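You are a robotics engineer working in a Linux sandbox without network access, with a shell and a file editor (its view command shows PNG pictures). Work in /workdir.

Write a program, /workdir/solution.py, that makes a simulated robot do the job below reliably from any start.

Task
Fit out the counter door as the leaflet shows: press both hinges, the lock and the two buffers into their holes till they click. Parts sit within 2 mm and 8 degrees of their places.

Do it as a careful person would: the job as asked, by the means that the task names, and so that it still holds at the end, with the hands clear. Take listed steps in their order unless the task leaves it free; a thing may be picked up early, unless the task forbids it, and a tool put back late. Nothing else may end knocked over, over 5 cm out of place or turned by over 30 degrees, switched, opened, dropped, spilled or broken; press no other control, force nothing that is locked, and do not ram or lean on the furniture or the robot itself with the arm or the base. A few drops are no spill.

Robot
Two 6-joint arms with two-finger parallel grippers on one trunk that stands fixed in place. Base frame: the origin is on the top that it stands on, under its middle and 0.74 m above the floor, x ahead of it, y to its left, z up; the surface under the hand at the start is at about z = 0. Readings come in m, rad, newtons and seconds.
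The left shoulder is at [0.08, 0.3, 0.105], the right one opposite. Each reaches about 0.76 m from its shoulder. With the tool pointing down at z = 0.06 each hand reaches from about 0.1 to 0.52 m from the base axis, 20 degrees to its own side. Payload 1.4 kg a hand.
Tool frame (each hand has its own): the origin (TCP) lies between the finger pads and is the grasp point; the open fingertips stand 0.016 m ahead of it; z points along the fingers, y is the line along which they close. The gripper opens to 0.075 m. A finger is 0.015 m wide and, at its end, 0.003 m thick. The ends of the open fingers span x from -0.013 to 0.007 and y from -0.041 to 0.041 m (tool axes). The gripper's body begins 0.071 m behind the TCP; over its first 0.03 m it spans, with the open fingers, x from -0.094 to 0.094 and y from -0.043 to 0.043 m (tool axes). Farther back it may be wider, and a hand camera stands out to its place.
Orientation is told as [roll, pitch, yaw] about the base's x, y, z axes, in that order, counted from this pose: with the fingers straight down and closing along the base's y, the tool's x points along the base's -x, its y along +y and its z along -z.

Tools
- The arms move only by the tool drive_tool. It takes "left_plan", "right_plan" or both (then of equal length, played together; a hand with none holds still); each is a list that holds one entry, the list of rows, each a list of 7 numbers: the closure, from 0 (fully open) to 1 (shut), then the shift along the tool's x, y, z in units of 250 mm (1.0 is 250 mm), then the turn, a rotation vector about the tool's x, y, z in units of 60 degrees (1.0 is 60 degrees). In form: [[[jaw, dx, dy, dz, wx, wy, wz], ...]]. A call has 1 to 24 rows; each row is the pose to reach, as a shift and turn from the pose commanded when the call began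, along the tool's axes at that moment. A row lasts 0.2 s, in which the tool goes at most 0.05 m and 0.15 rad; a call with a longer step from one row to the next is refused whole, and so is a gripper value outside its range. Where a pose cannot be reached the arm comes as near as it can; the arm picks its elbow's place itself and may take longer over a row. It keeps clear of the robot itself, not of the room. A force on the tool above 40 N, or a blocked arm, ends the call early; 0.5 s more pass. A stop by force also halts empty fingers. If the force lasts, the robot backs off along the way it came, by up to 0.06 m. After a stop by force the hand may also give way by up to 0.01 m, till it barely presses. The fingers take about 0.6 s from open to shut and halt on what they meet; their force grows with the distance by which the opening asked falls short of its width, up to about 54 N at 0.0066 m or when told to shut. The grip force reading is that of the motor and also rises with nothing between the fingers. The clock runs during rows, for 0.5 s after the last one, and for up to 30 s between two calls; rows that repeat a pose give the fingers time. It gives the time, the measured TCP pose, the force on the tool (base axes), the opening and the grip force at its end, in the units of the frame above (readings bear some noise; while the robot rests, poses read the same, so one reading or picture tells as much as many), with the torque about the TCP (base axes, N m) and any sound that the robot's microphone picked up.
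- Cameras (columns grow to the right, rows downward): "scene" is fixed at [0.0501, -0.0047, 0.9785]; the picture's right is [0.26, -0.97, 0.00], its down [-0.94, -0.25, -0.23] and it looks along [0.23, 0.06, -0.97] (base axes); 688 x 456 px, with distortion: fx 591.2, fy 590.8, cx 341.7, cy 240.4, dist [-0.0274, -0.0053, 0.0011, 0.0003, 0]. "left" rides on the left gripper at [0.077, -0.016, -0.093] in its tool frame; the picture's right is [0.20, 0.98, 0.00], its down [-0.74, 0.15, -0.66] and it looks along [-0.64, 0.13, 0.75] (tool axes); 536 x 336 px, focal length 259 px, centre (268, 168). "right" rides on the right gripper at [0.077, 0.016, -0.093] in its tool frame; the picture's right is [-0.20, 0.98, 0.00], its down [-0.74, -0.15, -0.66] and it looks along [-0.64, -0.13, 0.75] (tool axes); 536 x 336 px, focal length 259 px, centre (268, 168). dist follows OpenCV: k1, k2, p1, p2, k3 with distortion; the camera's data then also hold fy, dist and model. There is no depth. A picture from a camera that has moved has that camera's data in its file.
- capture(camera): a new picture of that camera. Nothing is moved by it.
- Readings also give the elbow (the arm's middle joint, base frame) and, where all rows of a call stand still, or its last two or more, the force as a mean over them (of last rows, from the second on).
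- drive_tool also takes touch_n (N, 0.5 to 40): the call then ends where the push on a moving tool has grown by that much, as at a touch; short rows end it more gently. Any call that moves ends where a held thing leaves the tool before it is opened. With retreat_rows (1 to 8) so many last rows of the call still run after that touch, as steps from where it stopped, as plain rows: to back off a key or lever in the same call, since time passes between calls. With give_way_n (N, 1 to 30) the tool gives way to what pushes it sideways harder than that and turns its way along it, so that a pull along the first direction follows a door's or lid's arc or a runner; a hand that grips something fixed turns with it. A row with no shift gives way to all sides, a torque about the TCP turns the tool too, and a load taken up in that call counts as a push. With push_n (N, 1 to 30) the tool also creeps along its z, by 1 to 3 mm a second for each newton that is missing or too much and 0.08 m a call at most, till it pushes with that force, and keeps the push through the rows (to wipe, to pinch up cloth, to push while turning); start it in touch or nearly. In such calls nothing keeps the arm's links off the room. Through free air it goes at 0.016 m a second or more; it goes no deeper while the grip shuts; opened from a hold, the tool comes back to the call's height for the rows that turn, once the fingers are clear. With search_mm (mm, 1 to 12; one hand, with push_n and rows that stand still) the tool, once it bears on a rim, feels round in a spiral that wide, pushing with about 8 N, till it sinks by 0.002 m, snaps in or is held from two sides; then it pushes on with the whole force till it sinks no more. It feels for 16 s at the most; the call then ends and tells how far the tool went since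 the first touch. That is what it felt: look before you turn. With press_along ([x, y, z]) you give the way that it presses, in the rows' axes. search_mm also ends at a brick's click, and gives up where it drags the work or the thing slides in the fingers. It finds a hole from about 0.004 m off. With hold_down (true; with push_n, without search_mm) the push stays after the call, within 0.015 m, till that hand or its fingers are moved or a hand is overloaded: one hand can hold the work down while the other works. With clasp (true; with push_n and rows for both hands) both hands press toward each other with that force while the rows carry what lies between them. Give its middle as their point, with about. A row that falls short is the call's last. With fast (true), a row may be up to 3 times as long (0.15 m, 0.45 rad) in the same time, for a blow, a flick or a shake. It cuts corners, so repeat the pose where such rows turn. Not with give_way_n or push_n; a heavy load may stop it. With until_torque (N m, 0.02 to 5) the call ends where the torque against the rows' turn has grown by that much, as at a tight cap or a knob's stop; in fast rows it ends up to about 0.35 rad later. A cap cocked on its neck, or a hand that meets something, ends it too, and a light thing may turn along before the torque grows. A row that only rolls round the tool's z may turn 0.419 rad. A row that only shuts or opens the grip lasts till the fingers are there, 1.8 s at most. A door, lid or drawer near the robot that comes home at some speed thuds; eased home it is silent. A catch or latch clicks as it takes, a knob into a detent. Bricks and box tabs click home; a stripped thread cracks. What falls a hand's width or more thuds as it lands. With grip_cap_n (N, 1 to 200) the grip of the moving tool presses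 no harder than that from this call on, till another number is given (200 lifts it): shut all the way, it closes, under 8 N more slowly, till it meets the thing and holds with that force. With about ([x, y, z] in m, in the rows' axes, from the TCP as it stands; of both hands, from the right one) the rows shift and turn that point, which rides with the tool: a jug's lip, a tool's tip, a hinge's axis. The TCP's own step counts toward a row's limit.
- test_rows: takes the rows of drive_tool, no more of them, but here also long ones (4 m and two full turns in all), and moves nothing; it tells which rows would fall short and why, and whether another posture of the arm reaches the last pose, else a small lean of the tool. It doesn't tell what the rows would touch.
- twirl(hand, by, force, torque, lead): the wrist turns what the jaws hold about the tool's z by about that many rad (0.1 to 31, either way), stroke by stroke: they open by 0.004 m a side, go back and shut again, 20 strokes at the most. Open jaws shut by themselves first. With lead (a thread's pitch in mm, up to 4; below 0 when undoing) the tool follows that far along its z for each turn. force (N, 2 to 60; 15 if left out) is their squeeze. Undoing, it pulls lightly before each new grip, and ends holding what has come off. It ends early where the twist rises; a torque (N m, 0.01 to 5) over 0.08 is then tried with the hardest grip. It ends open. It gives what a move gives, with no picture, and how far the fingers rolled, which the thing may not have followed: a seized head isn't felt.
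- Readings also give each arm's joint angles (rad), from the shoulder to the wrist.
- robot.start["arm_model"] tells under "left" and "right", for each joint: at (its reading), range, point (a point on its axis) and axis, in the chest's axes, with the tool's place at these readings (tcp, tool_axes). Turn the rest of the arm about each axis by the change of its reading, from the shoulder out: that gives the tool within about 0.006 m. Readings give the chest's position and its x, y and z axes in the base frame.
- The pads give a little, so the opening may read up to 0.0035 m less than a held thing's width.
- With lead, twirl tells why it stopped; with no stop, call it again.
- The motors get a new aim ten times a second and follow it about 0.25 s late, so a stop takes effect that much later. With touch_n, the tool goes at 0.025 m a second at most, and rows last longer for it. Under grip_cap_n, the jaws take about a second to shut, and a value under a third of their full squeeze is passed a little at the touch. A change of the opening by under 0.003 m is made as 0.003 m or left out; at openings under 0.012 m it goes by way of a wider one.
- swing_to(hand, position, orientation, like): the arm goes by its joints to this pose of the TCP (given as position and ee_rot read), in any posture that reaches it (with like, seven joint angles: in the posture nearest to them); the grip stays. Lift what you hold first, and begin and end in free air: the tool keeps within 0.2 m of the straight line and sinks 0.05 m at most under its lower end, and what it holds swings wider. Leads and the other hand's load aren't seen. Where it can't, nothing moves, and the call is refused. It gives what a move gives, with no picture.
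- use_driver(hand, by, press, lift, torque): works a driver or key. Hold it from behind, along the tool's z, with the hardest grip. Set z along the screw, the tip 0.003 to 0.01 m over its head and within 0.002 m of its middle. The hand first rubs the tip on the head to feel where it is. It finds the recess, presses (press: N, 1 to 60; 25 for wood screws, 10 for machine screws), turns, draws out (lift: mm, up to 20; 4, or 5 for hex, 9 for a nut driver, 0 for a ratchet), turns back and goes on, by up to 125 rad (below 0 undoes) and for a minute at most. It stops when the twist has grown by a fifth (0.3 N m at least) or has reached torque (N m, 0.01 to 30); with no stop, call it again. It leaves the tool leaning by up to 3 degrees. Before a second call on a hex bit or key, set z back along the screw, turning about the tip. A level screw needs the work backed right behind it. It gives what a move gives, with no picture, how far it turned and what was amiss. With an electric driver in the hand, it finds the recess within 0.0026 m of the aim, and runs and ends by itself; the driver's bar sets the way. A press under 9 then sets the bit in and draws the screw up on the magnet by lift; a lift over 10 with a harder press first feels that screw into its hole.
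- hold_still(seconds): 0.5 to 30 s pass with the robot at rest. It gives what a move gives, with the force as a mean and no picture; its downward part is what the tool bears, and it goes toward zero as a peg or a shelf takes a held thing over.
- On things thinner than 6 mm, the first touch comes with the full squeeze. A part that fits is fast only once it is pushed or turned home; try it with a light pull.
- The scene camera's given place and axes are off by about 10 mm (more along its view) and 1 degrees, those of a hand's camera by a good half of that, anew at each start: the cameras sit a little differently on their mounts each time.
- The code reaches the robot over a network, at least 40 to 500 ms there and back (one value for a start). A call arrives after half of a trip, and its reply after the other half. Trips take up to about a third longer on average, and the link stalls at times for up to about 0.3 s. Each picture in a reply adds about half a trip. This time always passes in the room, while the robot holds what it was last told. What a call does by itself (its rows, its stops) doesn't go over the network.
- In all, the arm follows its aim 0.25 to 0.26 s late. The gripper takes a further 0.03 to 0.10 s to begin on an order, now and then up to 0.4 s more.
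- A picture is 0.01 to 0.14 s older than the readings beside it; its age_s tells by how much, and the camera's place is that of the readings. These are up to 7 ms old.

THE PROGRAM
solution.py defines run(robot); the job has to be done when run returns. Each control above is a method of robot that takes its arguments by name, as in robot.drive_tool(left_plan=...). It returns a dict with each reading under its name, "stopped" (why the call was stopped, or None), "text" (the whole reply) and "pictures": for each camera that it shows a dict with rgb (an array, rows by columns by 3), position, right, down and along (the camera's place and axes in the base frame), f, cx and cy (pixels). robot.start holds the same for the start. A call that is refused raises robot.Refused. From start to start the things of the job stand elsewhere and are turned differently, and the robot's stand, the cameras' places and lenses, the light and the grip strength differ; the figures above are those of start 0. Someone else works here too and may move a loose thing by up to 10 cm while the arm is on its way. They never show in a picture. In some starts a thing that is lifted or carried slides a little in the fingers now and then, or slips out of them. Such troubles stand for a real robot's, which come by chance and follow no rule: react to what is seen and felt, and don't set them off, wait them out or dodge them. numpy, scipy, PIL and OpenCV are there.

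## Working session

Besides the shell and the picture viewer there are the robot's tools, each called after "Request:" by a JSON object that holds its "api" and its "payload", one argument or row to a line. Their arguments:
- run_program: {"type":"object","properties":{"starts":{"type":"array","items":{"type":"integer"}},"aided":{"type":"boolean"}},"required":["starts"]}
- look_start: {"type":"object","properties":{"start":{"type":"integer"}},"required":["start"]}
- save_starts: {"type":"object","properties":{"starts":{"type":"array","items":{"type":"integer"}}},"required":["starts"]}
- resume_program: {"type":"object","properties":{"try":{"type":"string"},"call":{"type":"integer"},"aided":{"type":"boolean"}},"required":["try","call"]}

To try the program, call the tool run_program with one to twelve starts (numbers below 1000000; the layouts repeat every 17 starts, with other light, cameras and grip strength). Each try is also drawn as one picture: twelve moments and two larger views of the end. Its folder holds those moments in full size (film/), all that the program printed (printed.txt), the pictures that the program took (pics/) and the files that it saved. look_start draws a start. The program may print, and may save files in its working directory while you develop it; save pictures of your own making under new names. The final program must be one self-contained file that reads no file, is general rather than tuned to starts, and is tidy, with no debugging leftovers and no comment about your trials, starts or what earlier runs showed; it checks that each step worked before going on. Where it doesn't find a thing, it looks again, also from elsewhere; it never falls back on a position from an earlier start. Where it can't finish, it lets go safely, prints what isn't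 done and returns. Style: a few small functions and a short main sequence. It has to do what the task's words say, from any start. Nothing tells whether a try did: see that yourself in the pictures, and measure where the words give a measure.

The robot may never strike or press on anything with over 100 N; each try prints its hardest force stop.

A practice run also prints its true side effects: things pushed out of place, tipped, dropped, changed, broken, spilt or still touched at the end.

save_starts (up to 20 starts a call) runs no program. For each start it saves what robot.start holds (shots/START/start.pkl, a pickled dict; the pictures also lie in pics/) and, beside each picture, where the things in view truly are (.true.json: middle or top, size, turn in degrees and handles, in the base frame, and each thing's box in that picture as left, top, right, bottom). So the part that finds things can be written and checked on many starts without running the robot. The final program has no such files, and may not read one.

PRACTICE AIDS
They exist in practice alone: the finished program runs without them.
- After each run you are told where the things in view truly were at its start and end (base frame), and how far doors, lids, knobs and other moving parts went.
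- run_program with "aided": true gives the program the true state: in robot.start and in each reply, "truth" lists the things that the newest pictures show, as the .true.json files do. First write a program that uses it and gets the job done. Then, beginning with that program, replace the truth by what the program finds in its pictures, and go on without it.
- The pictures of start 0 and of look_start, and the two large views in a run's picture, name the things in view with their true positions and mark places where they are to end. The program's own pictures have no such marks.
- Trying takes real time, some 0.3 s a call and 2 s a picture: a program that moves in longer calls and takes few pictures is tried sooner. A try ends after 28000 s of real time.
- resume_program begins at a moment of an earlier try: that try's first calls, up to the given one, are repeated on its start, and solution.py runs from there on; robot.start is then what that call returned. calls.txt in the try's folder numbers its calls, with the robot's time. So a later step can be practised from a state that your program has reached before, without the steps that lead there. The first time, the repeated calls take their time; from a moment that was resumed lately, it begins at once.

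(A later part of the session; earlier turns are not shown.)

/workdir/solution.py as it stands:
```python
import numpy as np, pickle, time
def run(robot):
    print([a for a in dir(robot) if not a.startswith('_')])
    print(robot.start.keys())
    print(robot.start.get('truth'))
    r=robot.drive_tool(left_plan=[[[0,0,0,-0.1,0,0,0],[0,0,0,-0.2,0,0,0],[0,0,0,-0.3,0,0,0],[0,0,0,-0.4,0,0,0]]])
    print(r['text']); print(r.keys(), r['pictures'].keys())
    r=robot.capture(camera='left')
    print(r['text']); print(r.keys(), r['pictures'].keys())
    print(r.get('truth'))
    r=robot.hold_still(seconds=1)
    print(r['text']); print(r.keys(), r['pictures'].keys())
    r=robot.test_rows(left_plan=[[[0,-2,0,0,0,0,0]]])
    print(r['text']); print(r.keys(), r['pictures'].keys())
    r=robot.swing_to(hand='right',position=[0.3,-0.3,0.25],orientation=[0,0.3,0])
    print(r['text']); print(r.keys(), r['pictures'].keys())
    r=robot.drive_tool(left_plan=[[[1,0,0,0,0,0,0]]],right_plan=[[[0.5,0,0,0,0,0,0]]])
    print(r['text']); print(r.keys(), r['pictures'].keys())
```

View /workdir/runs/004_start0/film.png

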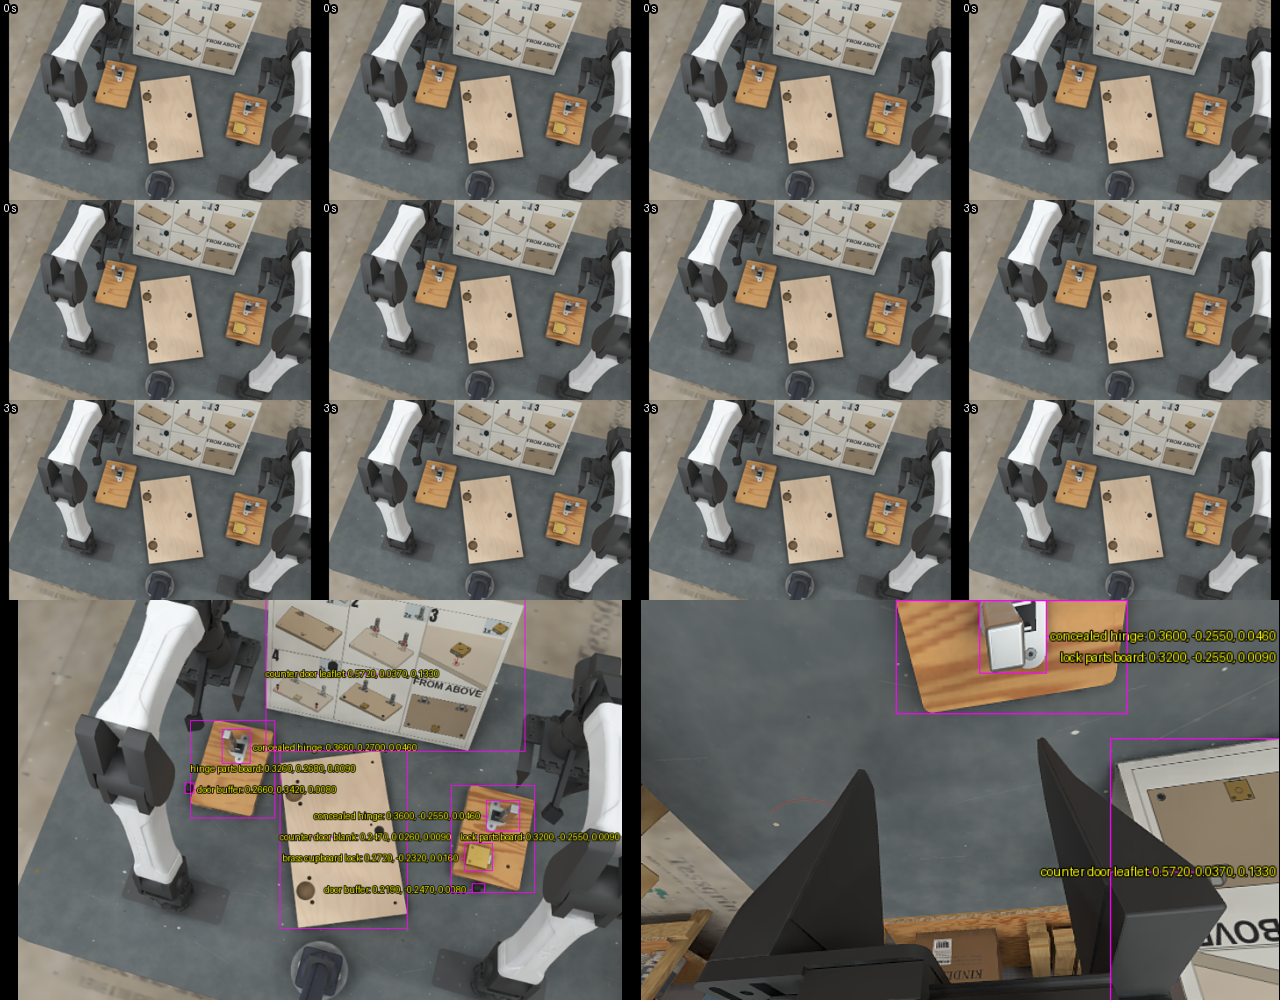

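```bash
mkdir -p /workdir/dev && cd /workdir/dev && cat > kin.py <<'E'
import numpy as np, cv2, pickle
from scipy.spatial.transform import Rotation as Rot

DOWN = np.diag([-1.0, 1.0, -1.0])
SIDE = {"left": 1, "right": -1}
UPPER, FORE, BEND, WRIST = 0.264, 0.2522, 0.2402, 0.074
WRIST_IN_TOOL = np.array([-0.044, 0.0, -0.166])
LOW = np.array([-2.5, -1.53, 0.035, -1.535, -1.535, -2.059])
HIGH = np.array([2.5, 2.05, 3.05, 1.535, 1.535, 2.059])

def pose(R=None, p=None):
    T = np.eye(4)
    if R is not None: T[:3, :3] = R
    if p is not None: T[:3, 3] = p
    return T
def rot(v): return Rot.from_rotvec(v).as_matrix()
def rotvec(R): return Rot.from_matrix(R).as_rotvec()
def rx(a): return rot([a,0,0])
def ry(a): return rot([0,a,0])
def rz(a): return rot([0,0,a])
inv=np.linalg.inv
def fk(hand, q):
    """q: base yaw, shoulder, elbow, wrist pitch, wrist yaw, roll"""
    B = rz(q[0]); o = np.array([0.06, 0.3*SIDE[hand], 0.105])
    d = lambda a: B @ np.array([np.sin(a), 0, np.cos(a)])
    s = o + B @ [0.02, 0, 0]
    e = s + UPPER * d(q[1])
    w = e + FORE * d(q[1] + q[2] - BEND)
    W = w + WRIST * d(q[1] + q[2] + q[3])
    R = B @ ry(q[1] + q[2] + q[3]) @ rx(q[4]) @ rz(q[5])
    return pose(R, W - R @ WRIST_IN_TOOL)
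def ik(hand, T):
    R = T[:3, :3]; W = T[:3, 3] + R @ WRIST_IN_TOOL - [0.06, 0.3*SIDE[hand], 0.105]
    q0 = np.arctan2(W[1], W[0]); L = rz(-q0) @ R
    pitch = np.arctan2(L[0, 2], L[2, 2]) % (2*np.pi)
    q4 = -np.arcsin(np.clip(L[1, 2], -1, 1)); q5 = np.arctan2(L[1, 0], L[1, 1])
    r = np.hypot(W[0], W[1]) - 0.02 - WRIST*np.sin(pitch); z = W[2] - WRIST*np.cos(pitch)
    c = (r*r + z*z - UPPER**2 - FORE**2) / (2*UPPER*FORE)
    if abs(c) > 1: return None
    b = np.arccos(c)
    q1 = np.arctan2(r, z) - np.arctan2(FORE*np.sin(b), UPPER + FORE*np.cos(b))
    q2 = b + BEND
    return np.array([q0, q1, q2, pitch - q1 - q2, q4, q5])
def margin(q):
    return -1 if q is None else min((q-LOW).min(), (HIGH-q).min())
def read_pose(r, hand):
    return pose(Rot.from_euler("xyz", r[hand+"_ee_rot"]).as_matrix() @ DOWN, r[hand+"_position"])
def read_q(r, hand):
    a = r[hand+"_joint angles"]; s = SIDE[hand]
    return np.array([-s*a[0], a[1], a[3], a[4], s*(np.pi/2-a[5]), -s*a[6]])
def cam_pose(p):
    R = np.array([p['right'], p['down'], p['along']]).T
    return pose(Rot.from_matrix(R).as_matrix(), p['position'])
E
python3 -c "
from kin import *
np.set_printoptions(precision=4,suppress=True)
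for i in [0,12,9]:
    s=pickle.load(open(f'../shots/{i}/start.pkl','rb'))
    for h in SIDE:
        T=read_pose(s,h); q=read_q(s,h); print(h,q,ik(h,T)); D=inv(T)@fk(h,q); print(D[:3,3],rotvec(D[:3,:3]))
        print((inv(T)@cam_pose(s['pictures'][h]))[:3].ravel())
"
```

```text
left [-0.009   0.438   1.339   1.372   0.0118 -0.019 ] [-0.0084  0.4381  1.34    1.3703  0.0121 -0.0194]
[ 0.0002 -0.0001 -0.0003] [-0.0004  0.0006  0.001 ]
[ 0.2014 -0.7399 -0.6419  0.0783  0.9795  0.1517  0.1325 -0.0154 -0.0006
 -0.6554  0.7553 -0.0932]
right [ 0.01    0.45    1.29    1.421  -0.0138  0.019 ] [ 0.0105  0.4497  1.2909  1.4198 -0.0144  0.0195]
[ 0.0001 -0.0003 -0.0001] [0.0006 0.0007 0.    ]
[-0.2038 -0.739  -0.6421  0.0762  0.979  -0.1533 -0.1343  0.0153  0.0008
 -0.656   0.7547 -0.0941]
left [-0.01    0.436   1.349   1.363   0.0118 -0.016 ] [-0.0101  0.4367  1.35    1.3618  0.0121 -0.0151]
[ 0.0001  0.0001 -0.0005] [-0.0003 -0.0004 -0.001 ]
[ 0.2039 -0.7394 -0.6416  0.0785  0.979   0.1537  0.134  -0.0158 -0.0004
 -0.6554  0.7552 -0.093 ]
right [-0.29    0.44    1.311   1.414  -0.0048 -0.274 ] [-0.29    0.4411  1.3105  1.4135 -0.0059 -0.274 ]
[ 0.0003 -0.0001 -0.0003] [ 0.001   0.0002 -0.0001]
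[-0.2019 -0.7392 -0.6425  0.0768  0.9794 -0.1524 -0.1325  0.0161 -0.
 -0.656   0.7547 -0.0936]
left [-0.009   0.436   1.379   1.335   0.0158 -0.016 ] [-0.0092  0.4371  1.3783  1.335   0.0161 -0.0142]
[ 0.0002  0.     -0.0002] [-0.0003 -0.0004 -0.002 ]
[ 0.2016 -0.7387 -0.6432  0.0768  0.9795  0.1517  0.1327 -0.015  -0.0004
 -0.6568  0.7541 -0.0932]
right [ 0.009   0.449   1.29    1.421  -0.0108  0.019 ] [ 0.0086  0.4497  1.2882  1.4214 -0.0113  0.0186]
[0.0003 0.0001 0.0002] [0.0006 0.0006 0.    ]
[-0.2056 -0.7376 -0.6432  0.0781  0.9786 -0.1548 -0.1352  0.015   0.0002
 -0.6573  0.7536 -0.0938]
```

```bash
cd /workdir/dev && cat > base.py <<'E'

MOUNT = {h: pose(Rot.from_matrix(np.array([[0.203*s, -0.739, -0.642], [0.979, 0.153*s, 0.133*s], [0, -0.656, 0.755]])).as_matrix(), [0.077, -0.016*s, -0.093]) for h, s in SIDE.items()}
LOG=[]
def save():
    pickle.dump(LOG,open('log.pkl','wb'))
class Arm:
    def __init__(s, robot, hand):
        s.robot, s.hand, s.jaw = robot, hand, 0.0
        s.take(robot.start)
        s.jaw = 0.0 if s.r[hand+'_width']>0.07 else 1.0
    def take(s, r):
        if s.hand+'_position' in r:
            s.r = r; s.T = read_pose(r, s.hand); s.q = ik(s.hand, s.T)
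        return r
    def rows(s, Ts, **kw):
        rows=[]
        for T in Ts:
            D = inv(s.T) @ T
            rows.append([float(s.jaw), *(D[:3,3]/0.25).tolist(), *(rotvec(D[:3,:3])/(np.pi/3)).tolist()])
        return s.take(s.robot.drive_tool(**{s.hand+'_plan':[rows]}, **kw))
    def goq(s, q):
        for _ in range(6):
            n=1
            while True:
                Ts=[fk(s.hand, s.q+(q-s.q)*k/n) for k in range(n+1)]
                if all(np.linalg.norm((inv(a)@b)[:3,3])<0.04 and np.linalg.norm(rotvec((inv(a)@b)[:3,:3]))<0.13 for a,b in zip(Ts,Ts[1:])): break
                n+=1
            Ts=Ts[1:]
            r=s.rows(Ts[:20]+([Ts[-1]]*2 if n<=20 else []))
            if r['stopped']: print('STOP',r['stopped'])
            if n<=20: return r
    def line(s, T, step=0.02, settle=2, **kw):
        D=inv(s.T)@T; w=rotvec(D[:3,:3])
        n=int(max(np.linalg.norm(D[:3,3])/step, np.linalg.norm(w)/0.12))+1
        n=min(n,24-settle)
        Ts=[s.T@pose(rot(w*k/n),D[:3,3]*k/n) for k in range(1,n+1)]
        return s.rows(Ts+[Ts[-1]]*settle, **kw)
    def grip(s, width, **kw):
        s.jaw=float(np.clip(1-width/0.075,0,1))
        return s.rows([s.T]*3, **kw)
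    def snap(s, tag='', cam=None):
        r=s.robot.capture(camera=cam or s.hand)
        p=r['pictures'][cam or s.hand]
        LOG.append(dict(tag=tag,hand=s.hand,pic=p,T=s.T.copy(),q=s.q.copy(),truth=r.get('truth'),width=s.r[s.hand+'_width'],force=s.r[s.hand+'_ft_force']))
        return p
HULL=np.array([[x,y,0.016] for x in(-0.013,0.007) for y in(-.041,.041)]+[[x,y,z] for x in(-0.09,0.02) for y in(-.09,.09) for z in(-0.071,-0.1)]+[[0.09,y,-0.08] for y in(-.03,.03)])
def view(hand,target,dist,elev,az,zmin=0.1,aim=0.2,near=None):
    a=np.array([np.cos(az)*np.cos(elev),np.sin(az)*np.cos(elev),-np.sin(elev)])
    best=(-9,None)
    u=np.array([-np.sin(az),np.cos(az),0]); B=np.array([u,np.cross(a,u),a]).T
    for roll in np.radians(np.arange(0,360,5)):
        C=pose(B@rz(roll)@rx(-aim),np.array(target)-dist*a)
        T=C@inv(MOUNT[hand]); q=ik(hand,T); m=margin(q)
        if m<0.06: continue
        P=HULL@T[:3,:3].T+T[:3,3]
        if P[:,2].min()<zmin: continue
        if ((P[:,0]>0.45+0.4*P[:,2])&(P[:,2]<0.3)&(abs(P[:,1])<0.3)).any(): continue
        if np.hypot(P[:,0],P[:,1]).min()<0.12: continue
        sc=min(m,0.25)-(0.1*np.abs(q-near).max() if near is not None else 0)
        if sc>best[0]: best=(sc,q)
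    return best[1]
E
cat > e1.py <<'E'
def run(robot):
    L,R=Arm(robot,'left'),Arm(robot,'right')
    for A,targets in ((L,[(0.247,0.026,0.018,0.33),(0.33,0.13,0.018,0.2),(0.15,0.06,0.018,0.2),(0.366,0.27,0.04,0.16)]),(R,[(0.247,0.026,0.018,0.33),(0.275,-0.045,0.018,0.19),(0.25,-0.24,0.02,0.19),(0.36,-0.255,0.04,0.16)])):
        q0=A.q.copy()
        up=q0.copy(); up[1]-=0.3; up[2]-=0.1; up[3]=1.3
        A.goq(up)
        for w in (0.0,0.016,0.04,0.075):
            A.grip(w); A.snap('grip%g'%w)
        for t in targets:
            for elev,az in ((90,0),(65,0),(65,90),(65,-90),(45,0),(45,90),(45,-90),(65,180)):
                q=view(A.hand,t[:3],t[3],np.radians(elev),np.radians(az),zmin=0.1,near=A.q)
                if q is None: continue
                mid=[fk(A.hand,A.q+(q-A.q)*k/10) for k in range(11)]
                if min((HULL@T[:3,:3].T+T[:3,3])[:,2].min() for T in mid)<0.095:
                    A.goq(up); 
                    mid=[fk(A.hand,A.q+(q-A.q)*k/10) for k in range(11)]
                    if min((HULL@T[:3,:3].T+T[:3,3])[:,2].min() for T in mid)<0.095: continue
                r=A.goq(q)
                D=inv(fk(A.hand,q))@A.T
                print(A.hand,t,elev,az,np.round(q,2),'err',np.round(np.degrees(A.q-q),2),np.round(1000*(A.T-fk(A.hand,q))[:3,3],1),r[A.hand+'_ft_force'],[k for k in r if 'reach' in k])
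                A.snap('%s %s %s'%(t,elev,az))
        A.goq(up)
    save()
E
cat kin.py base.py e1.py > ../solution.py
```

```text
(no output)
```

Request:
{"api": "run_program", "payload": {
  "starts": [0],
  "aided": true
}}

```text
start 0: the program ran to its end; ended at 53 s after 34 calls; force stops 0; side effects: none; picture: runs/005_start0/film.png
truly, at the start (base frame, m): counter door blank middle [0.247, 0.026, 0.009], turned 22.0 degrees; concealed hinge middle [0.366, 0.27, 0.046], turned 2.0 degrees; concealed hinge middle [0.36, -0.255, 0.046], turned -180.0 degrees; brass cupboard lock middle [0.272, -0.232, 0.016], turned 0.0 degrees; door buffer middle [0.266, 0.342, 0.008], turned -149.0 degrees; door buffer middle [0.219, -0.247, 0.008], turned 112.0 degrees; hinge parts board middle [0.326, 0.268, 0.009], turned -88.0 degrees; lock parts board middle [0.32, -0.255, 0.009], turned -90.0 degrees; counter door leaflet middle [0.572, 0.037, 0.133], turned -88.0 degrees
truly, at the end (base frame, m): counter door blank middle [0.247, 0.026, 0.009], turned 22.0 degrees; concealed hinge middle [0.366, 0.27, 0.046], turned 2.0 degrees; concealed hinge middle [0.36, -0.255, 0.046], turned -180.0 degrees; brass cupboard lock middle [0.272, -0.232, 0.016], turned 0.0 degrees; door buffer middle [0.266, 0.342, 0.008], turned -149.0 degrees; door buffer middle [0.219, -0.247, 0.008], turned 112.0 degrees; hinge parts board middle [0.326, 0.268, 0.009], turned -88.0 degrees; lock parts board middle [0.32, -0.255, 0.009], turned -90.0 degrees; counter door leaflet middle [0.572, 0.037, 0.133], turned -88.0 degrees
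left (0.247, 0.026, 0.018, 0.33) 90 0 [-0.55 -0.08  1.67  1.35  0.48 -1.79] err [ 0.21  1.08 -1.98 -1.42 -2.23  1.18] [13.8 -1.5  2.1] [1.9, -0.7, 1.1] []
left (0.247, 0.026, 0.018, 0.33) 65 -90 [-0.03 -0.23  2.15  1.26  0.95 -1.28] err [ 0.28 -1.06  0.72  2.65 -0.82 -1.03] [-8.6  1.9 -1. ] [1.6, 0.8, 1.0] []
left (0.247, 0.026, 0.018, 0.33) 45 -90 [-0.79 -0.4   1.94  1.27  0.08  1.26] err [-0.43 -0.02  0.3  -0.5  -0.95  0.71] [ 2.1 -0.3 -0.3] [-0.3, 0.7, -2.1] []
right (0.247, 0.026, 0.018, 0.33) 90 0 [ 0.69  0.07  1.52  1.32 -0.47  1.85] err [-0.37  1.37 -1.96 -0.26  2.33 -1.42] [11.9  0.2 -1.5] [2.2, 1.2, 1.4] []
right (0.247, 0.026, 0.018, 0.33) 65 90 [ 0.27 -0.09  2.01  1.14 -0.93  1.28] err [ 0.91 -0.68  0.59  0.58  0.38  2.4 ] [-5.8  2.2 -0.4] [2.2, 1.3, 1.7] []
right (0.247, 0.026, 0.018, 0.33) 45 90 [ 0.92 -0.21  1.79  1.25 -0.07 -1.06] err [ 0.09 -0.64 -0.04 -0.3   0.54 -0.88] [ 1.8 -0.1  3.6] [-0.4, -0.6, -1.3] []
```

```bash
cd /workdir; ls runs; ls runs/005*; cat runs/005*/printed.txt | cut -c1-220
```

```text
003_start12
004_start0
005_start0
calls.txt
film
film.png
log.pkl
pics
printed.txt
solution.py
left (0.247, 0.026, 0.018, 0.33) 90 0 [-0.55 -0.08  1.67  1.35  0.48 -1.79] err [ 0.21  1.08 -1.98 -1.42 -2.23  1.18] [13.8 -1.5  2.1] [1.9, -0.7, 1.1] []
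left (0.247, 0.026, 0.018, 0.33) 65 -90 [-0.03 -0.23  2.15  1.26  0.95 -1.28] err [ 0.28 -1.06  0.72  2.65 -0.82 -1.03] [-8.6  1.9 -1. ] [1.6, 0.8, 1.0] []
left (0.247, 0.026, 0.018, 0.33) 45 -90 [-0.79 -0.4   1.94  1.27  0.08  1.26] err [-0.43 -0.02  0.3  -0.5  -0.95  0.71] [ 2.1 -0.3 -0.3] [-0.3, 0.7, -2.1] []
right (0.247, 0.026, 0.018, 0.33) 90 0 [ 0.69  0.07  1.52  1.32 -0.47  1.85] err [-0.37  1.37 -1.96 -0.26  2.33 -1.42] [11.9  0.2 -1.5] [2.2, 1.2, 1.4] []
right (0.247, 0.026, 0.018, 0.33) 65 90 [ 0.27 -0.09  2.01  1.14 -0.93  1.28] err [ 0.91 -0.68  0.59  0.58  0.38  2.4 ] [-5.8  2.2 -0.4] [2.2, 1.3, 1.7] []
right (0.247, 0.026, 0.018, 0.33) 45 90 [ 0.92 -0.21  1.79  1.25 -0.07 -1.06] err [ 0.09 -0.64 -0.04 -0.3   0.54 -0.88] [ 1.8 -0.1  3.6] [-0.4, -0.6, -1.3] []
```

```bash
cd /workdir/dev && cat > mont.py <<'E'
import sys,pickle,numpy as np,cv2,glob
def load(run):
    return pickle.load(open(glob.glob(f'/workdir/runs/{int(run):03d}_*/log.pkl')[0],'rb'))
def montage(ims,cols,out,scale=1):
    ims=[cv2.resize(i,None,fx=scale,fy=scale,interpolation=cv2.INTER_CUBIC if scale>1 else cv2.INTER_AREA) for i in ims]
    h=max(i.shape[0] for i in ims); w=max(i.shape[1] for i in ims)
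    ims=[cv2.copyMakeBorder(i,0,h-i.shape[0],0,w-i.shape[1],0) for i in ims]
    while len(ims)%cols: ims.append(ims[0]*0)
    cv2.imwrite(out,np.vstack([np.hstack(ims[k:k+cols]) for k in range(0,len(ims),cols)]))
if __name__=='__main__':
    L=load(sys.argv[1]); idx=eval(sys.argv[2]) if len(sys.argv)>2 else range(len(L))
    ims=[]
    for i in idx:
        if i>=len(L): break
        im=L[i]['pic']['rgb'][:,:,::-1].copy(); cv2.putText(im,f"{i} {L[i]['tag']}",(5,15),0,0.5,(0,0,255),1); ims.append(im)
    montage(ims,int(sys.argv[3]) if len(sys.argv)>3 else 3,'/workdir/v/m.png',float(sys.argv[4]) if len(sys.argv)>4 else 1)
E
python3 mont.py 5 "[0,1,2,4,5,6,7,8,11]"
```

```text
(no output)
```

View /workdir/v/m.png

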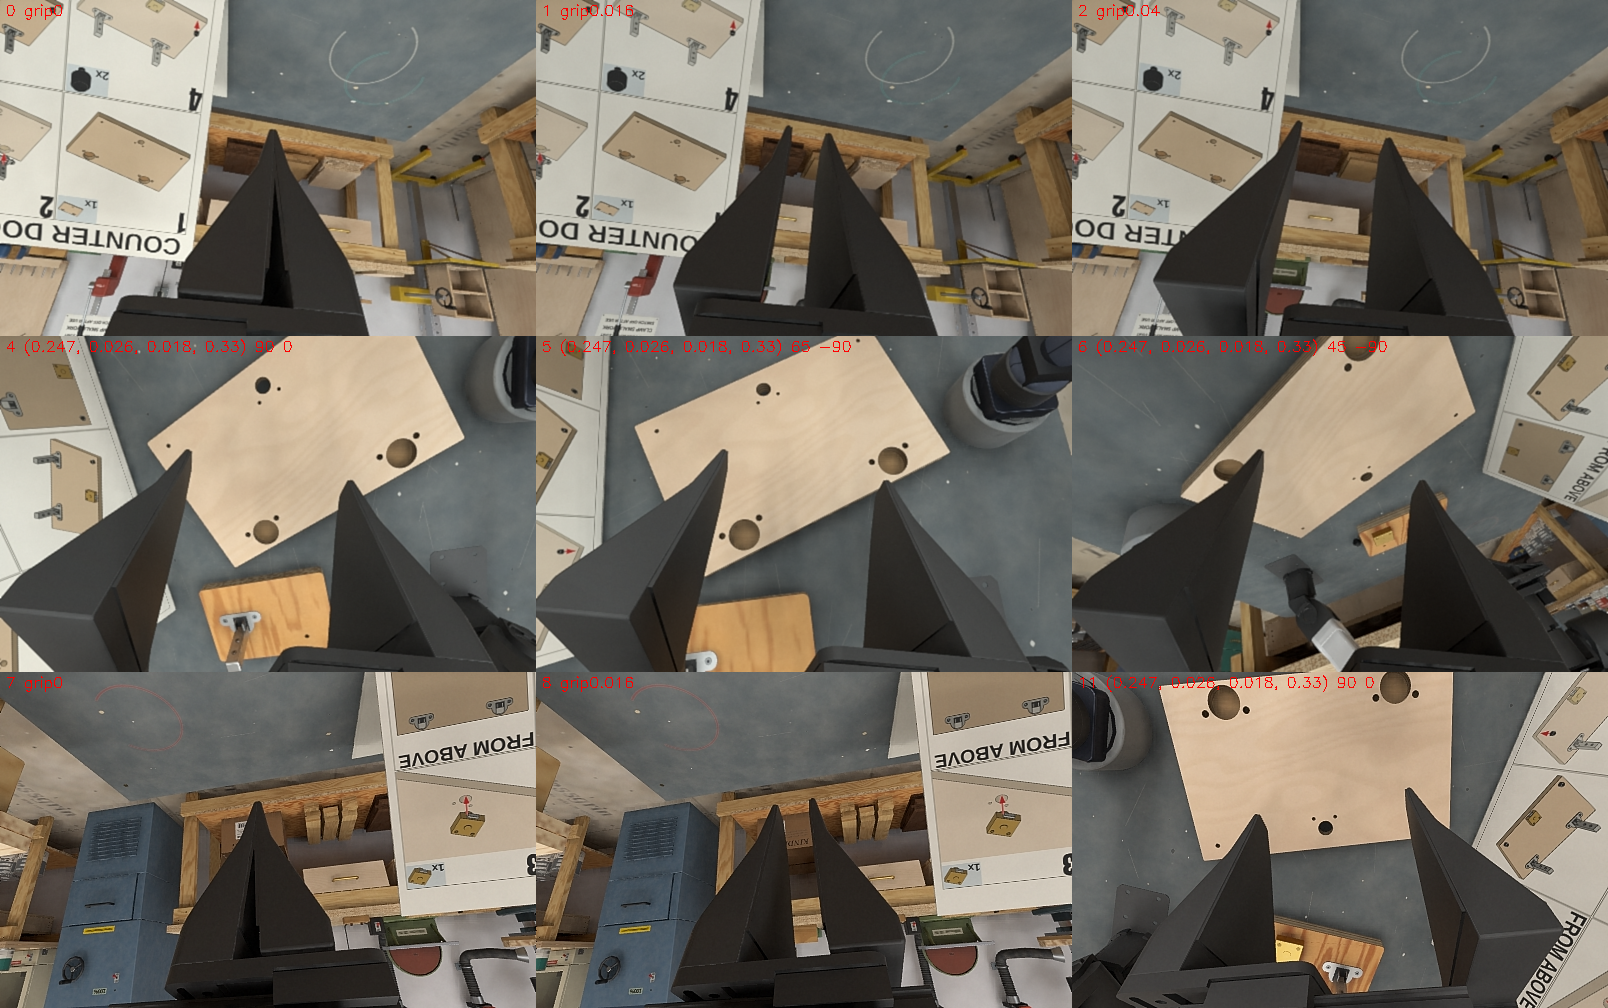

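```bash
cd /workdir/dev && cat > door_geo.py <<'E'
from kin import *
from mont import *
from scipy.optimize import least_squares
from scipy.ndimage import map_coordinates
np.set_printoptions(precision=4,suppress=True,linewidth=200)
L=load(5)
def proj(p,X):
    return X[...,:2]/X[...,2:]*p['f']+[p['cx']-0.5,p['cy']-0.5]
def ap(T,X): return X@T[:3,:3].T+T[:3,3]
D=pose(rz(np.radians(22)),[0.247,0.026,0.018])
p=L[4]['pic']
# rough corners by eye
corn={4:[((0.16,-0.1),(148,106)),((0.16,0.1),(235,231)),((-0.16,0.1),(464,101))]}
C=cam_pose(p)
im=p['rgb'][:,:,::-1].copy()
X=np.array([[.16,-.1,0],[.16,.1,0],[-.16,.1,0],[-.16,-.1,0]])
print(proj(p,ap(inv(C)@D,X)))
uv=np.array([c[1] for c in corn[4]],float); X3=X[:3]
def upd(T,x): return pose(rot(x[:3]),x[3:])@T
M=inv(C)@D
x=least_squares(lambda x:np.r_[(proj(p,ap(upd(M,x),X3))-uv).ravel(),x*5],np.zeros(6)).x
M=upd(M,x)
g=p['rgb'][:,:,0].astype(float)
pts=[];tan=[]
for a,b in zip(X,np.roll(X,-1,0)):
    for t in np.linspace(.03,.97,60): pts.append(a+(b-a)*t); tan.append((b-a)/np.linalg.norm(b-a))
pts=np.array(pts);tan=np.array(tan)
for it in range(5):
    u=proj(p,ap(M,pts)); t=proj(p,ap(M,pts+1e-4*tan))-u; t/=np.linalg.norm(t,axis=1)[:,None]; n=np.c_[t[:,1],-t[:,0]]
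    s=np.arange(-3,3.01,.1); S=u[:,None]+n[:,None]*s[:,None]
    v=map_coordinates(g,[S[...,1],S[...,0]],order=3,mode='nearest'); d=np.abs(np.gradient(v,axis=1))
    k=d.argmax(1); ok=(d.max(1)>2.5)&(u[:,1]>2)&(v.min(1)>55); q=u+n*s[k][:,None]
    r=least_squares(lambda x:((proj(p,ap(upd(M,x),pts))-q)*n).sum(1)[ok],np.zeros(6),loss='cauchy',f_scale=.3); M=upd(M,r.x)
print(np.median(abs(r.fun)),ok.sum())
E=inv(C)@D@inv(M); print('cam err',E[:3,3],np.degrees(rotvec(E[:3,:3])))
xs=np.arange(-170,170,.2);ys=np.arange(110,-110,-.2)
G=np.stack(list(np.meshgrid(xs,ys))+[np.zeros((len(ys),len(xs)))],-1)/1000
u=proj(p,ap(M,G)).astype('f4'); R=cv2.remap(im,u[...,0],u[...,1],cv2.INTER_CUBIC); cv2.imwrite('../v/m.png',R)
r=R[...,2].astype(float); 
for th in (150,175):
    n,lab,st,ce=cv2.connectedComponentsWithStats((r<th).astype('u1'))
    for i in range(1,n):
        if st[i,4]<40000 and st[i,4]>50: print(th,round(xs[0]+ce[i,0]*.2,1),round(ys[0]-ce[i,1]*.2,1),'dia',round(2*np.sqrt(st[i,4]/np.pi)*.2,1))
E
python3 door_geo.py
```

```text
[[141.1745 111.4499]
 [227.832  233.9857]
 [445.2028 109.034 ]
 [365.7176 -50.6125]]
0.09847150323112319 177
cam err [ 0.0019 -0.0034  0.0104] [-1.3923 -1.9808 -0.0069]
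150 -94.9 78.3 dia 33.9
150 94.8 78.3 dia 33.6
150 -117.3 68.8 dia 7.2
150 -72.2 68.8 dia 7.2
150 72.4 68.7 dia 7.2
150 117.1 68.8 dia 6.7
150 -13.3 -60.4 dia 4.1
150 13.6 -60.4 dia 4.3
150 0.2 -73.9 dia 18.3
150 137.7 -81.8 dia 5.2
175 -94.8 78.3 dia 34.5
175 94.7 78.3 dia 34.4
175 -117.3 68.8 dia 7.7
175 -72.2 68.8 dia 7.7
175 72.4 68.7 dia 7.9
175 117.2 68.8 dia 7.4
175 -13.3 -60.4 dia 4.7
175 13.6 -60.5 dia 4.9
175 0.2 -73.9 dia 18.9
175 137.7 -81.8 dia 5.9
```

```bash
cd /workdir/dev && cat > e2.py <<'E'
def hull(T,w=0.041):
    P=[[x,y*s,z] for s in(-1,1) for x,y,z in((0.007,w,0.016),(-0.013,w,0.016),(0,w+.01,-0.02),(-0.03,w+.015,-0.03),(0,w+.03,-0.06),(-.06,w+.03,-.06),(-.09,.06,-.075),(-.09,0,-.075),(0,0,-0.075),(-.045,0,-.075),(0.09,0.03,-0.08),(0.05,0,-0.09))]
    return np.array(P)@T[:3,:3].T+T[:3,3]
def clear(T,tall):
    P=hull(T)
    if P[:,2].min()<0.042: return False
    for c in tall:
        if ((np.hypot(*(P[:,:2]-c[:2]).T)<0.045)&(P[:,2]<0.10)).any(): return False
    if ((P[:,0]>0.45+0.4*P[:,2])&(P[:,2]<0.3)&(abs(P[:,1])<0.28)).any(): return False
    return np.hypot(P[:,0],P[:,1]).min()>0.1
def view2(hand,target,elev,az,tall,near):
    a=np.array([np.cos(az)*np.cos(elev),np.sin(az)*np.cos(elev),-np.sin(elev)])
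    u=np.array([-np.sin(az),np.cos(az),0]); B=np.array([u,np.cross(a,u),a]).T
    for dist in (0.11,0.13,0.15,0.17,0.2):
        best=(-9,None)
        for roll in np.radians(np.arange(0,360,10)):
            C=pose(B@rz(roll)@rx(-0.12),np.array(target)-dist*a)
            T=C@inv(MOUNT[hand]); q=ik(hand,T); m=margin(q)
            if m<0.06 or not clear(T,tall): continue
            sc=min(m,0.25)-0.1*np.abs(q-near).max()
            if sc>best[0]: best=(sc,q)
        if best[1] is not None: return best[1]
def run(robot):
    L,R=Arm(robot,'left'),Arm(robot,'right')
    tr=robot.start['truth']
    tall=[np.array(t['centre']) for t in tr if t['name']=='concealed hinge' and t['tilt']<30]
    for A in (R,L):
        q0=A.q.copy()
        up=q0.copy(); up[1]-=0.3; up[2]-=0.1; up[3]=1.3
        A.goq(up)
        for t in tr:
            if 'board' in t['name'] or 'counter' in t['name'] or t['centre'][1]*SIDE[A.hand]<0: continue
            if A is L and 'buffer' in t['name']: continue
            for elev,az in ((90,0),(50,0),(50,90),(50,-90),(20,0),(25,60),(25,-60),(25,100),(25,-100),(55,150),(55,-150)):
                q=view2(A.hand,t['centre'],np.radians(elev),np.radians(az),tall,A.q)
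                if q is None: continue
                ok=lambda a,b: all(clear(fk(A.hand,a+(b-a)*k/15),tall) for k in range(1,16))
                if not ok(A.q,q):
                    hi=[np.array([x[0],x[1]-0.35,x[2]-0.1,x[3],x[4],x[5]]) for x in (A.q,q)]
                    if not(ok(A.q,hi[0]) and ok(*hi) and ok(hi[1],q)): continue
                    A.goq(hi[0]);A.goq(hi[1])
                r=A.goq(q)
                A.snap('%s %s %s'%(t['name'][-6:],elev,az))
        x=A.q; A.goq(np.array([x[0],x[1]-0.35,x[2]-0.1,x[3],x[4],x[5]]))
        A.goq(up)
    save()
    h='right'; A=R
    T=pose(DOWN,[0.40,-0.40,0.10])
    r=A.take(robot.swing_to(hand=h,position=T[:3,3].tolist(),orientation=[0,0,0])); print(r['text'])
    qc=ik(h,T)
    print('after swing',np.round(np.degrees(A.q-qc),2))
    for j in range(6):
        for d in [1,1,1,1,1,-1,-1,-1,-1,-1,-1,-1,-1,1,1,1]:
            q2=qc.copy(); q2[j]+=np.radians(d)*(0.35 if j<3 else 0.8); D=inv(fk(h,qc))@fk(h,q2); qc=q2
            r=A.take(robot.drive_tool(right_plan=[[[0,*(D[:3,3]/.25).tolist(),*(rotvec(D[:3,:3])/(np.pi/3)).tolist()]]*3]))
            print('J',j,d,np.round(np.degrees(read_q(r,h)-qc),2),np.round(np.degrees(read_q(r,h)[j]),2),r.get('right_mean force'),r['right_moment'])
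E
cat kin.py base.py e2.py > ../solution.py
```

```text
(no output)
```

Request:
{"api": "run_program", "payload": {
  "starts": [0],
  "aided": true
}}

```text
start 0: the program ran to its end; ended at 251 s after 160 calls; force stops 0; side effects: none; picture: runs/006_start0/film.png
truly, at the start (base frame, m): counter door blank middle [0.247, 0.026, 0.009], turned 22.0 degrees; concealed hinge middle [0.366, 0.27, 0.046], turned 2.0 degrees; concealed hinge middle [0.36, -0.255, 0.046], turned -180.0 degrees; brass cupboard lock middle [0.272, -0.232, 0.016], turned 0.0 degrees; door buffer middle [0.266, 0.342, 0.008], turned -149.0 degrees; door buffer middle [0.219, -0.247, 0.008], turned 112.0 degrees; hinge parts board middle [0.326, 0.268, 0.009], turned -88.0 degrees; lock parts board middle [0.32, -0.255, 0.009], turned -90.0 degrees; counter door leaflet middle [0.572, 0.037, 0.133], turned -88.0 degrees
truly, at the end (base frame, m): counter door blank middle [0.247, 0.026, 0.009], turned 22.0 degrees; concealed hinge middle [0.366, 0.27, 0.046], turned 2.0 degrees; concealed hinge middle [0.36, -0.255, 0.046], turned -180.0 degrees; brass cupboard lock middle [0.272, -0.232, 0.016], turned 0.0 degrees; door buffer middle [0.266, 0.342, 0.008], turned -149.0 degrees; door buffer middle [0.219, -0.247, 0.008], turned 112.0 degrees; lock parts board middle [0.32, -0.255, 0.009], turned -90.0 degrees; hinge parts board middle [0.326, 0.268, 0.009], turned -88.0 degrees; counter door leaflet middle [0.572, 0.037, 0.133], turned -88.0 degrees
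, -0.02, -0.03]
J 4 -1 [-0.01  0.31  0.03 -0.43  0.08  0.5 ] 3.28 [0.88, -0.05, -0.01] [0.0, -0.01, -0.03]
J 4 -1 [-0.19  0.31  0.03 -0.43  0.42  0.5 ] 2.82 [0.3, -0.11, -0.14] [-0.09, -0.01, -0.03]
J 4 -1 [-0.13  0.31  0.03 -0.43  0.82  0.5 ] 2.42 [0.5, -0.11, 0.06] [-0.01, 0.0, -0.03]
J 4 -1 [-0.13  0.31  0.03 -0.38  0.7   0.5 ] 1.5 [0.28, -0.28, -0.19] [-0.08, 0.01, -0.01]
J 4 -1 [-0.01  0.31  0.03 -0.38  0.81  0.5 ] 0.81 [0.32, -0.29, -0.19] [-0.06, -0.06, -0.03]
J 4 -1 [-0.13  0.31  0.03 -0.38  0.81  0.5 ] 0.01 [0.32, 0.1, -0.41] [-0.04, -0.05, -0.04]
J 4 -1 [-0.13  0.31  0.03 -0.38  0.69  0.5 ] -0.91 [-0.88, 0.17, -0.6] [-0.04, -0.03, -0.05]
J 4 -1 [-0.13  0.31  0.03 -0.38  0.81  0.39] -1.59 [0.14, -0.13, -0.28] [-0.04, -0.05, -0.02]
J 4 1 [-0.13  0.31  0.03 -0.38  0.12  0.39] -1.48 [0.04, -0.14, -0.13] [0.01, -0.06, -0.01]
J 4 1 [-0.01  0.31 -0.08 -0.26 -0.62  0.5 ] -1.42 [-0.73, 0.06, -0.21] [0.01, -0.07, 0.01]
J 4 1 [-0.13  0.31 -0.08 -0.38 -0.79  0.39] -0.79 [0.17, -0.18, -0.02] [0.02, 0.0, -0.02]
J 5 1 [-0.13  0.31 -0.08 -0.26 -0.79 -0.3 ] -14.09 [-0.53, -0.27, -0.69] [0.02, -0.04, 0.02]
J 5 1 [-0.13  0.31 -0.08 -0.38 -0.79 -0.98] -13.98 [-0.71, -0.06, -0.28] [0.02, -0.07, 0.05]
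J 5 1 [-0.13  0.31 -0.08 -0.38 -0.79 -1.21] -13.41 [-0.25, -0.2, -0.33] [0.0, -0.03, 0.04]
J 5 1 [-0.13  0.31 -0.08 -0.38 -0.79 -0.98] -12.38 [-0.23, -0.35, -0.3] [-0.01, -0.06, 0.03]
J 5 1 [-0.13  0.31 -0.08 -0.38 -0.79 -1.21] -11.8 [-0.08, -0.41, -0.45] [0.01, -0.02, 0.07]
J 5 -1 [-0.13  0.31 -0.08 -0.38 -0.79 -0.41] -11.8 [-0.41, -0.15, -0.05] [0.01, 0.0, 0.02]
J 5 -1 [-0.01  0.31 -0.08 -0.38 -0.79  0.28] -11.92 [-0.14, 0.3, -0.35] [0.05, -0.03, 0.02]
J 5 -1 [-0.13  0.31 -0.08 -0.26 -0.79  1.02] -11.97 [-0.69, 0.06, -0.86] [-0.01, -0.03, -0.12]
J 5 -1 [-0.13  0.31 -0.08 -0.38 -0.79  0.91] -12.89 [0.08, 0.24, -0.33] [0.02, -0.04, -0.02]
J 5 -1 [-0.13  0.31 -0.08 -0.38 -0.79  0.79] -13.81 [0.19, -0.2, -0.04] [0.04, -0.04, -0.08]
J 5 -1 [-0.13  0.31 -0.08 -0.38 -0.79  0.9 ] -14.5 [0.24, -0.21, -0.18] [0.03, -0.01, -0.06]
J 5 -1 [-0.01  0.31 -0.08 -0.26 -0.79  0.9 ] -15.3 [-0.58, 0.32, -0.25] [0.03, -0.04, -0.08]
J 5 -1 [-0.13  0.31 -0.08 -0.38 -0.79  0.78] -16.21 [-0.1, 0.21, -0.18] [0.05, -0.03, -0.05]
J 5 1 [-0.13  0.31 -0.08 -0.38 -0.79  0.1 ] -16.1 [0.7, -0.29, -0.14] [0.02, -0.05, 0.0]
J 5 1 [-0.13  0.31 -0.08 -0.38 -0.79 -0.59] -15.99 [0.62, -0.19, 0.26] [0.0, -0.03, 0.03]
J 5 1 [-0.13  0.31 -0.08 -0.26 -0.68 -0.82] -15.41 [-0.06, -0.36, -0.04] [0.01, -0.03, 0.04]
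```

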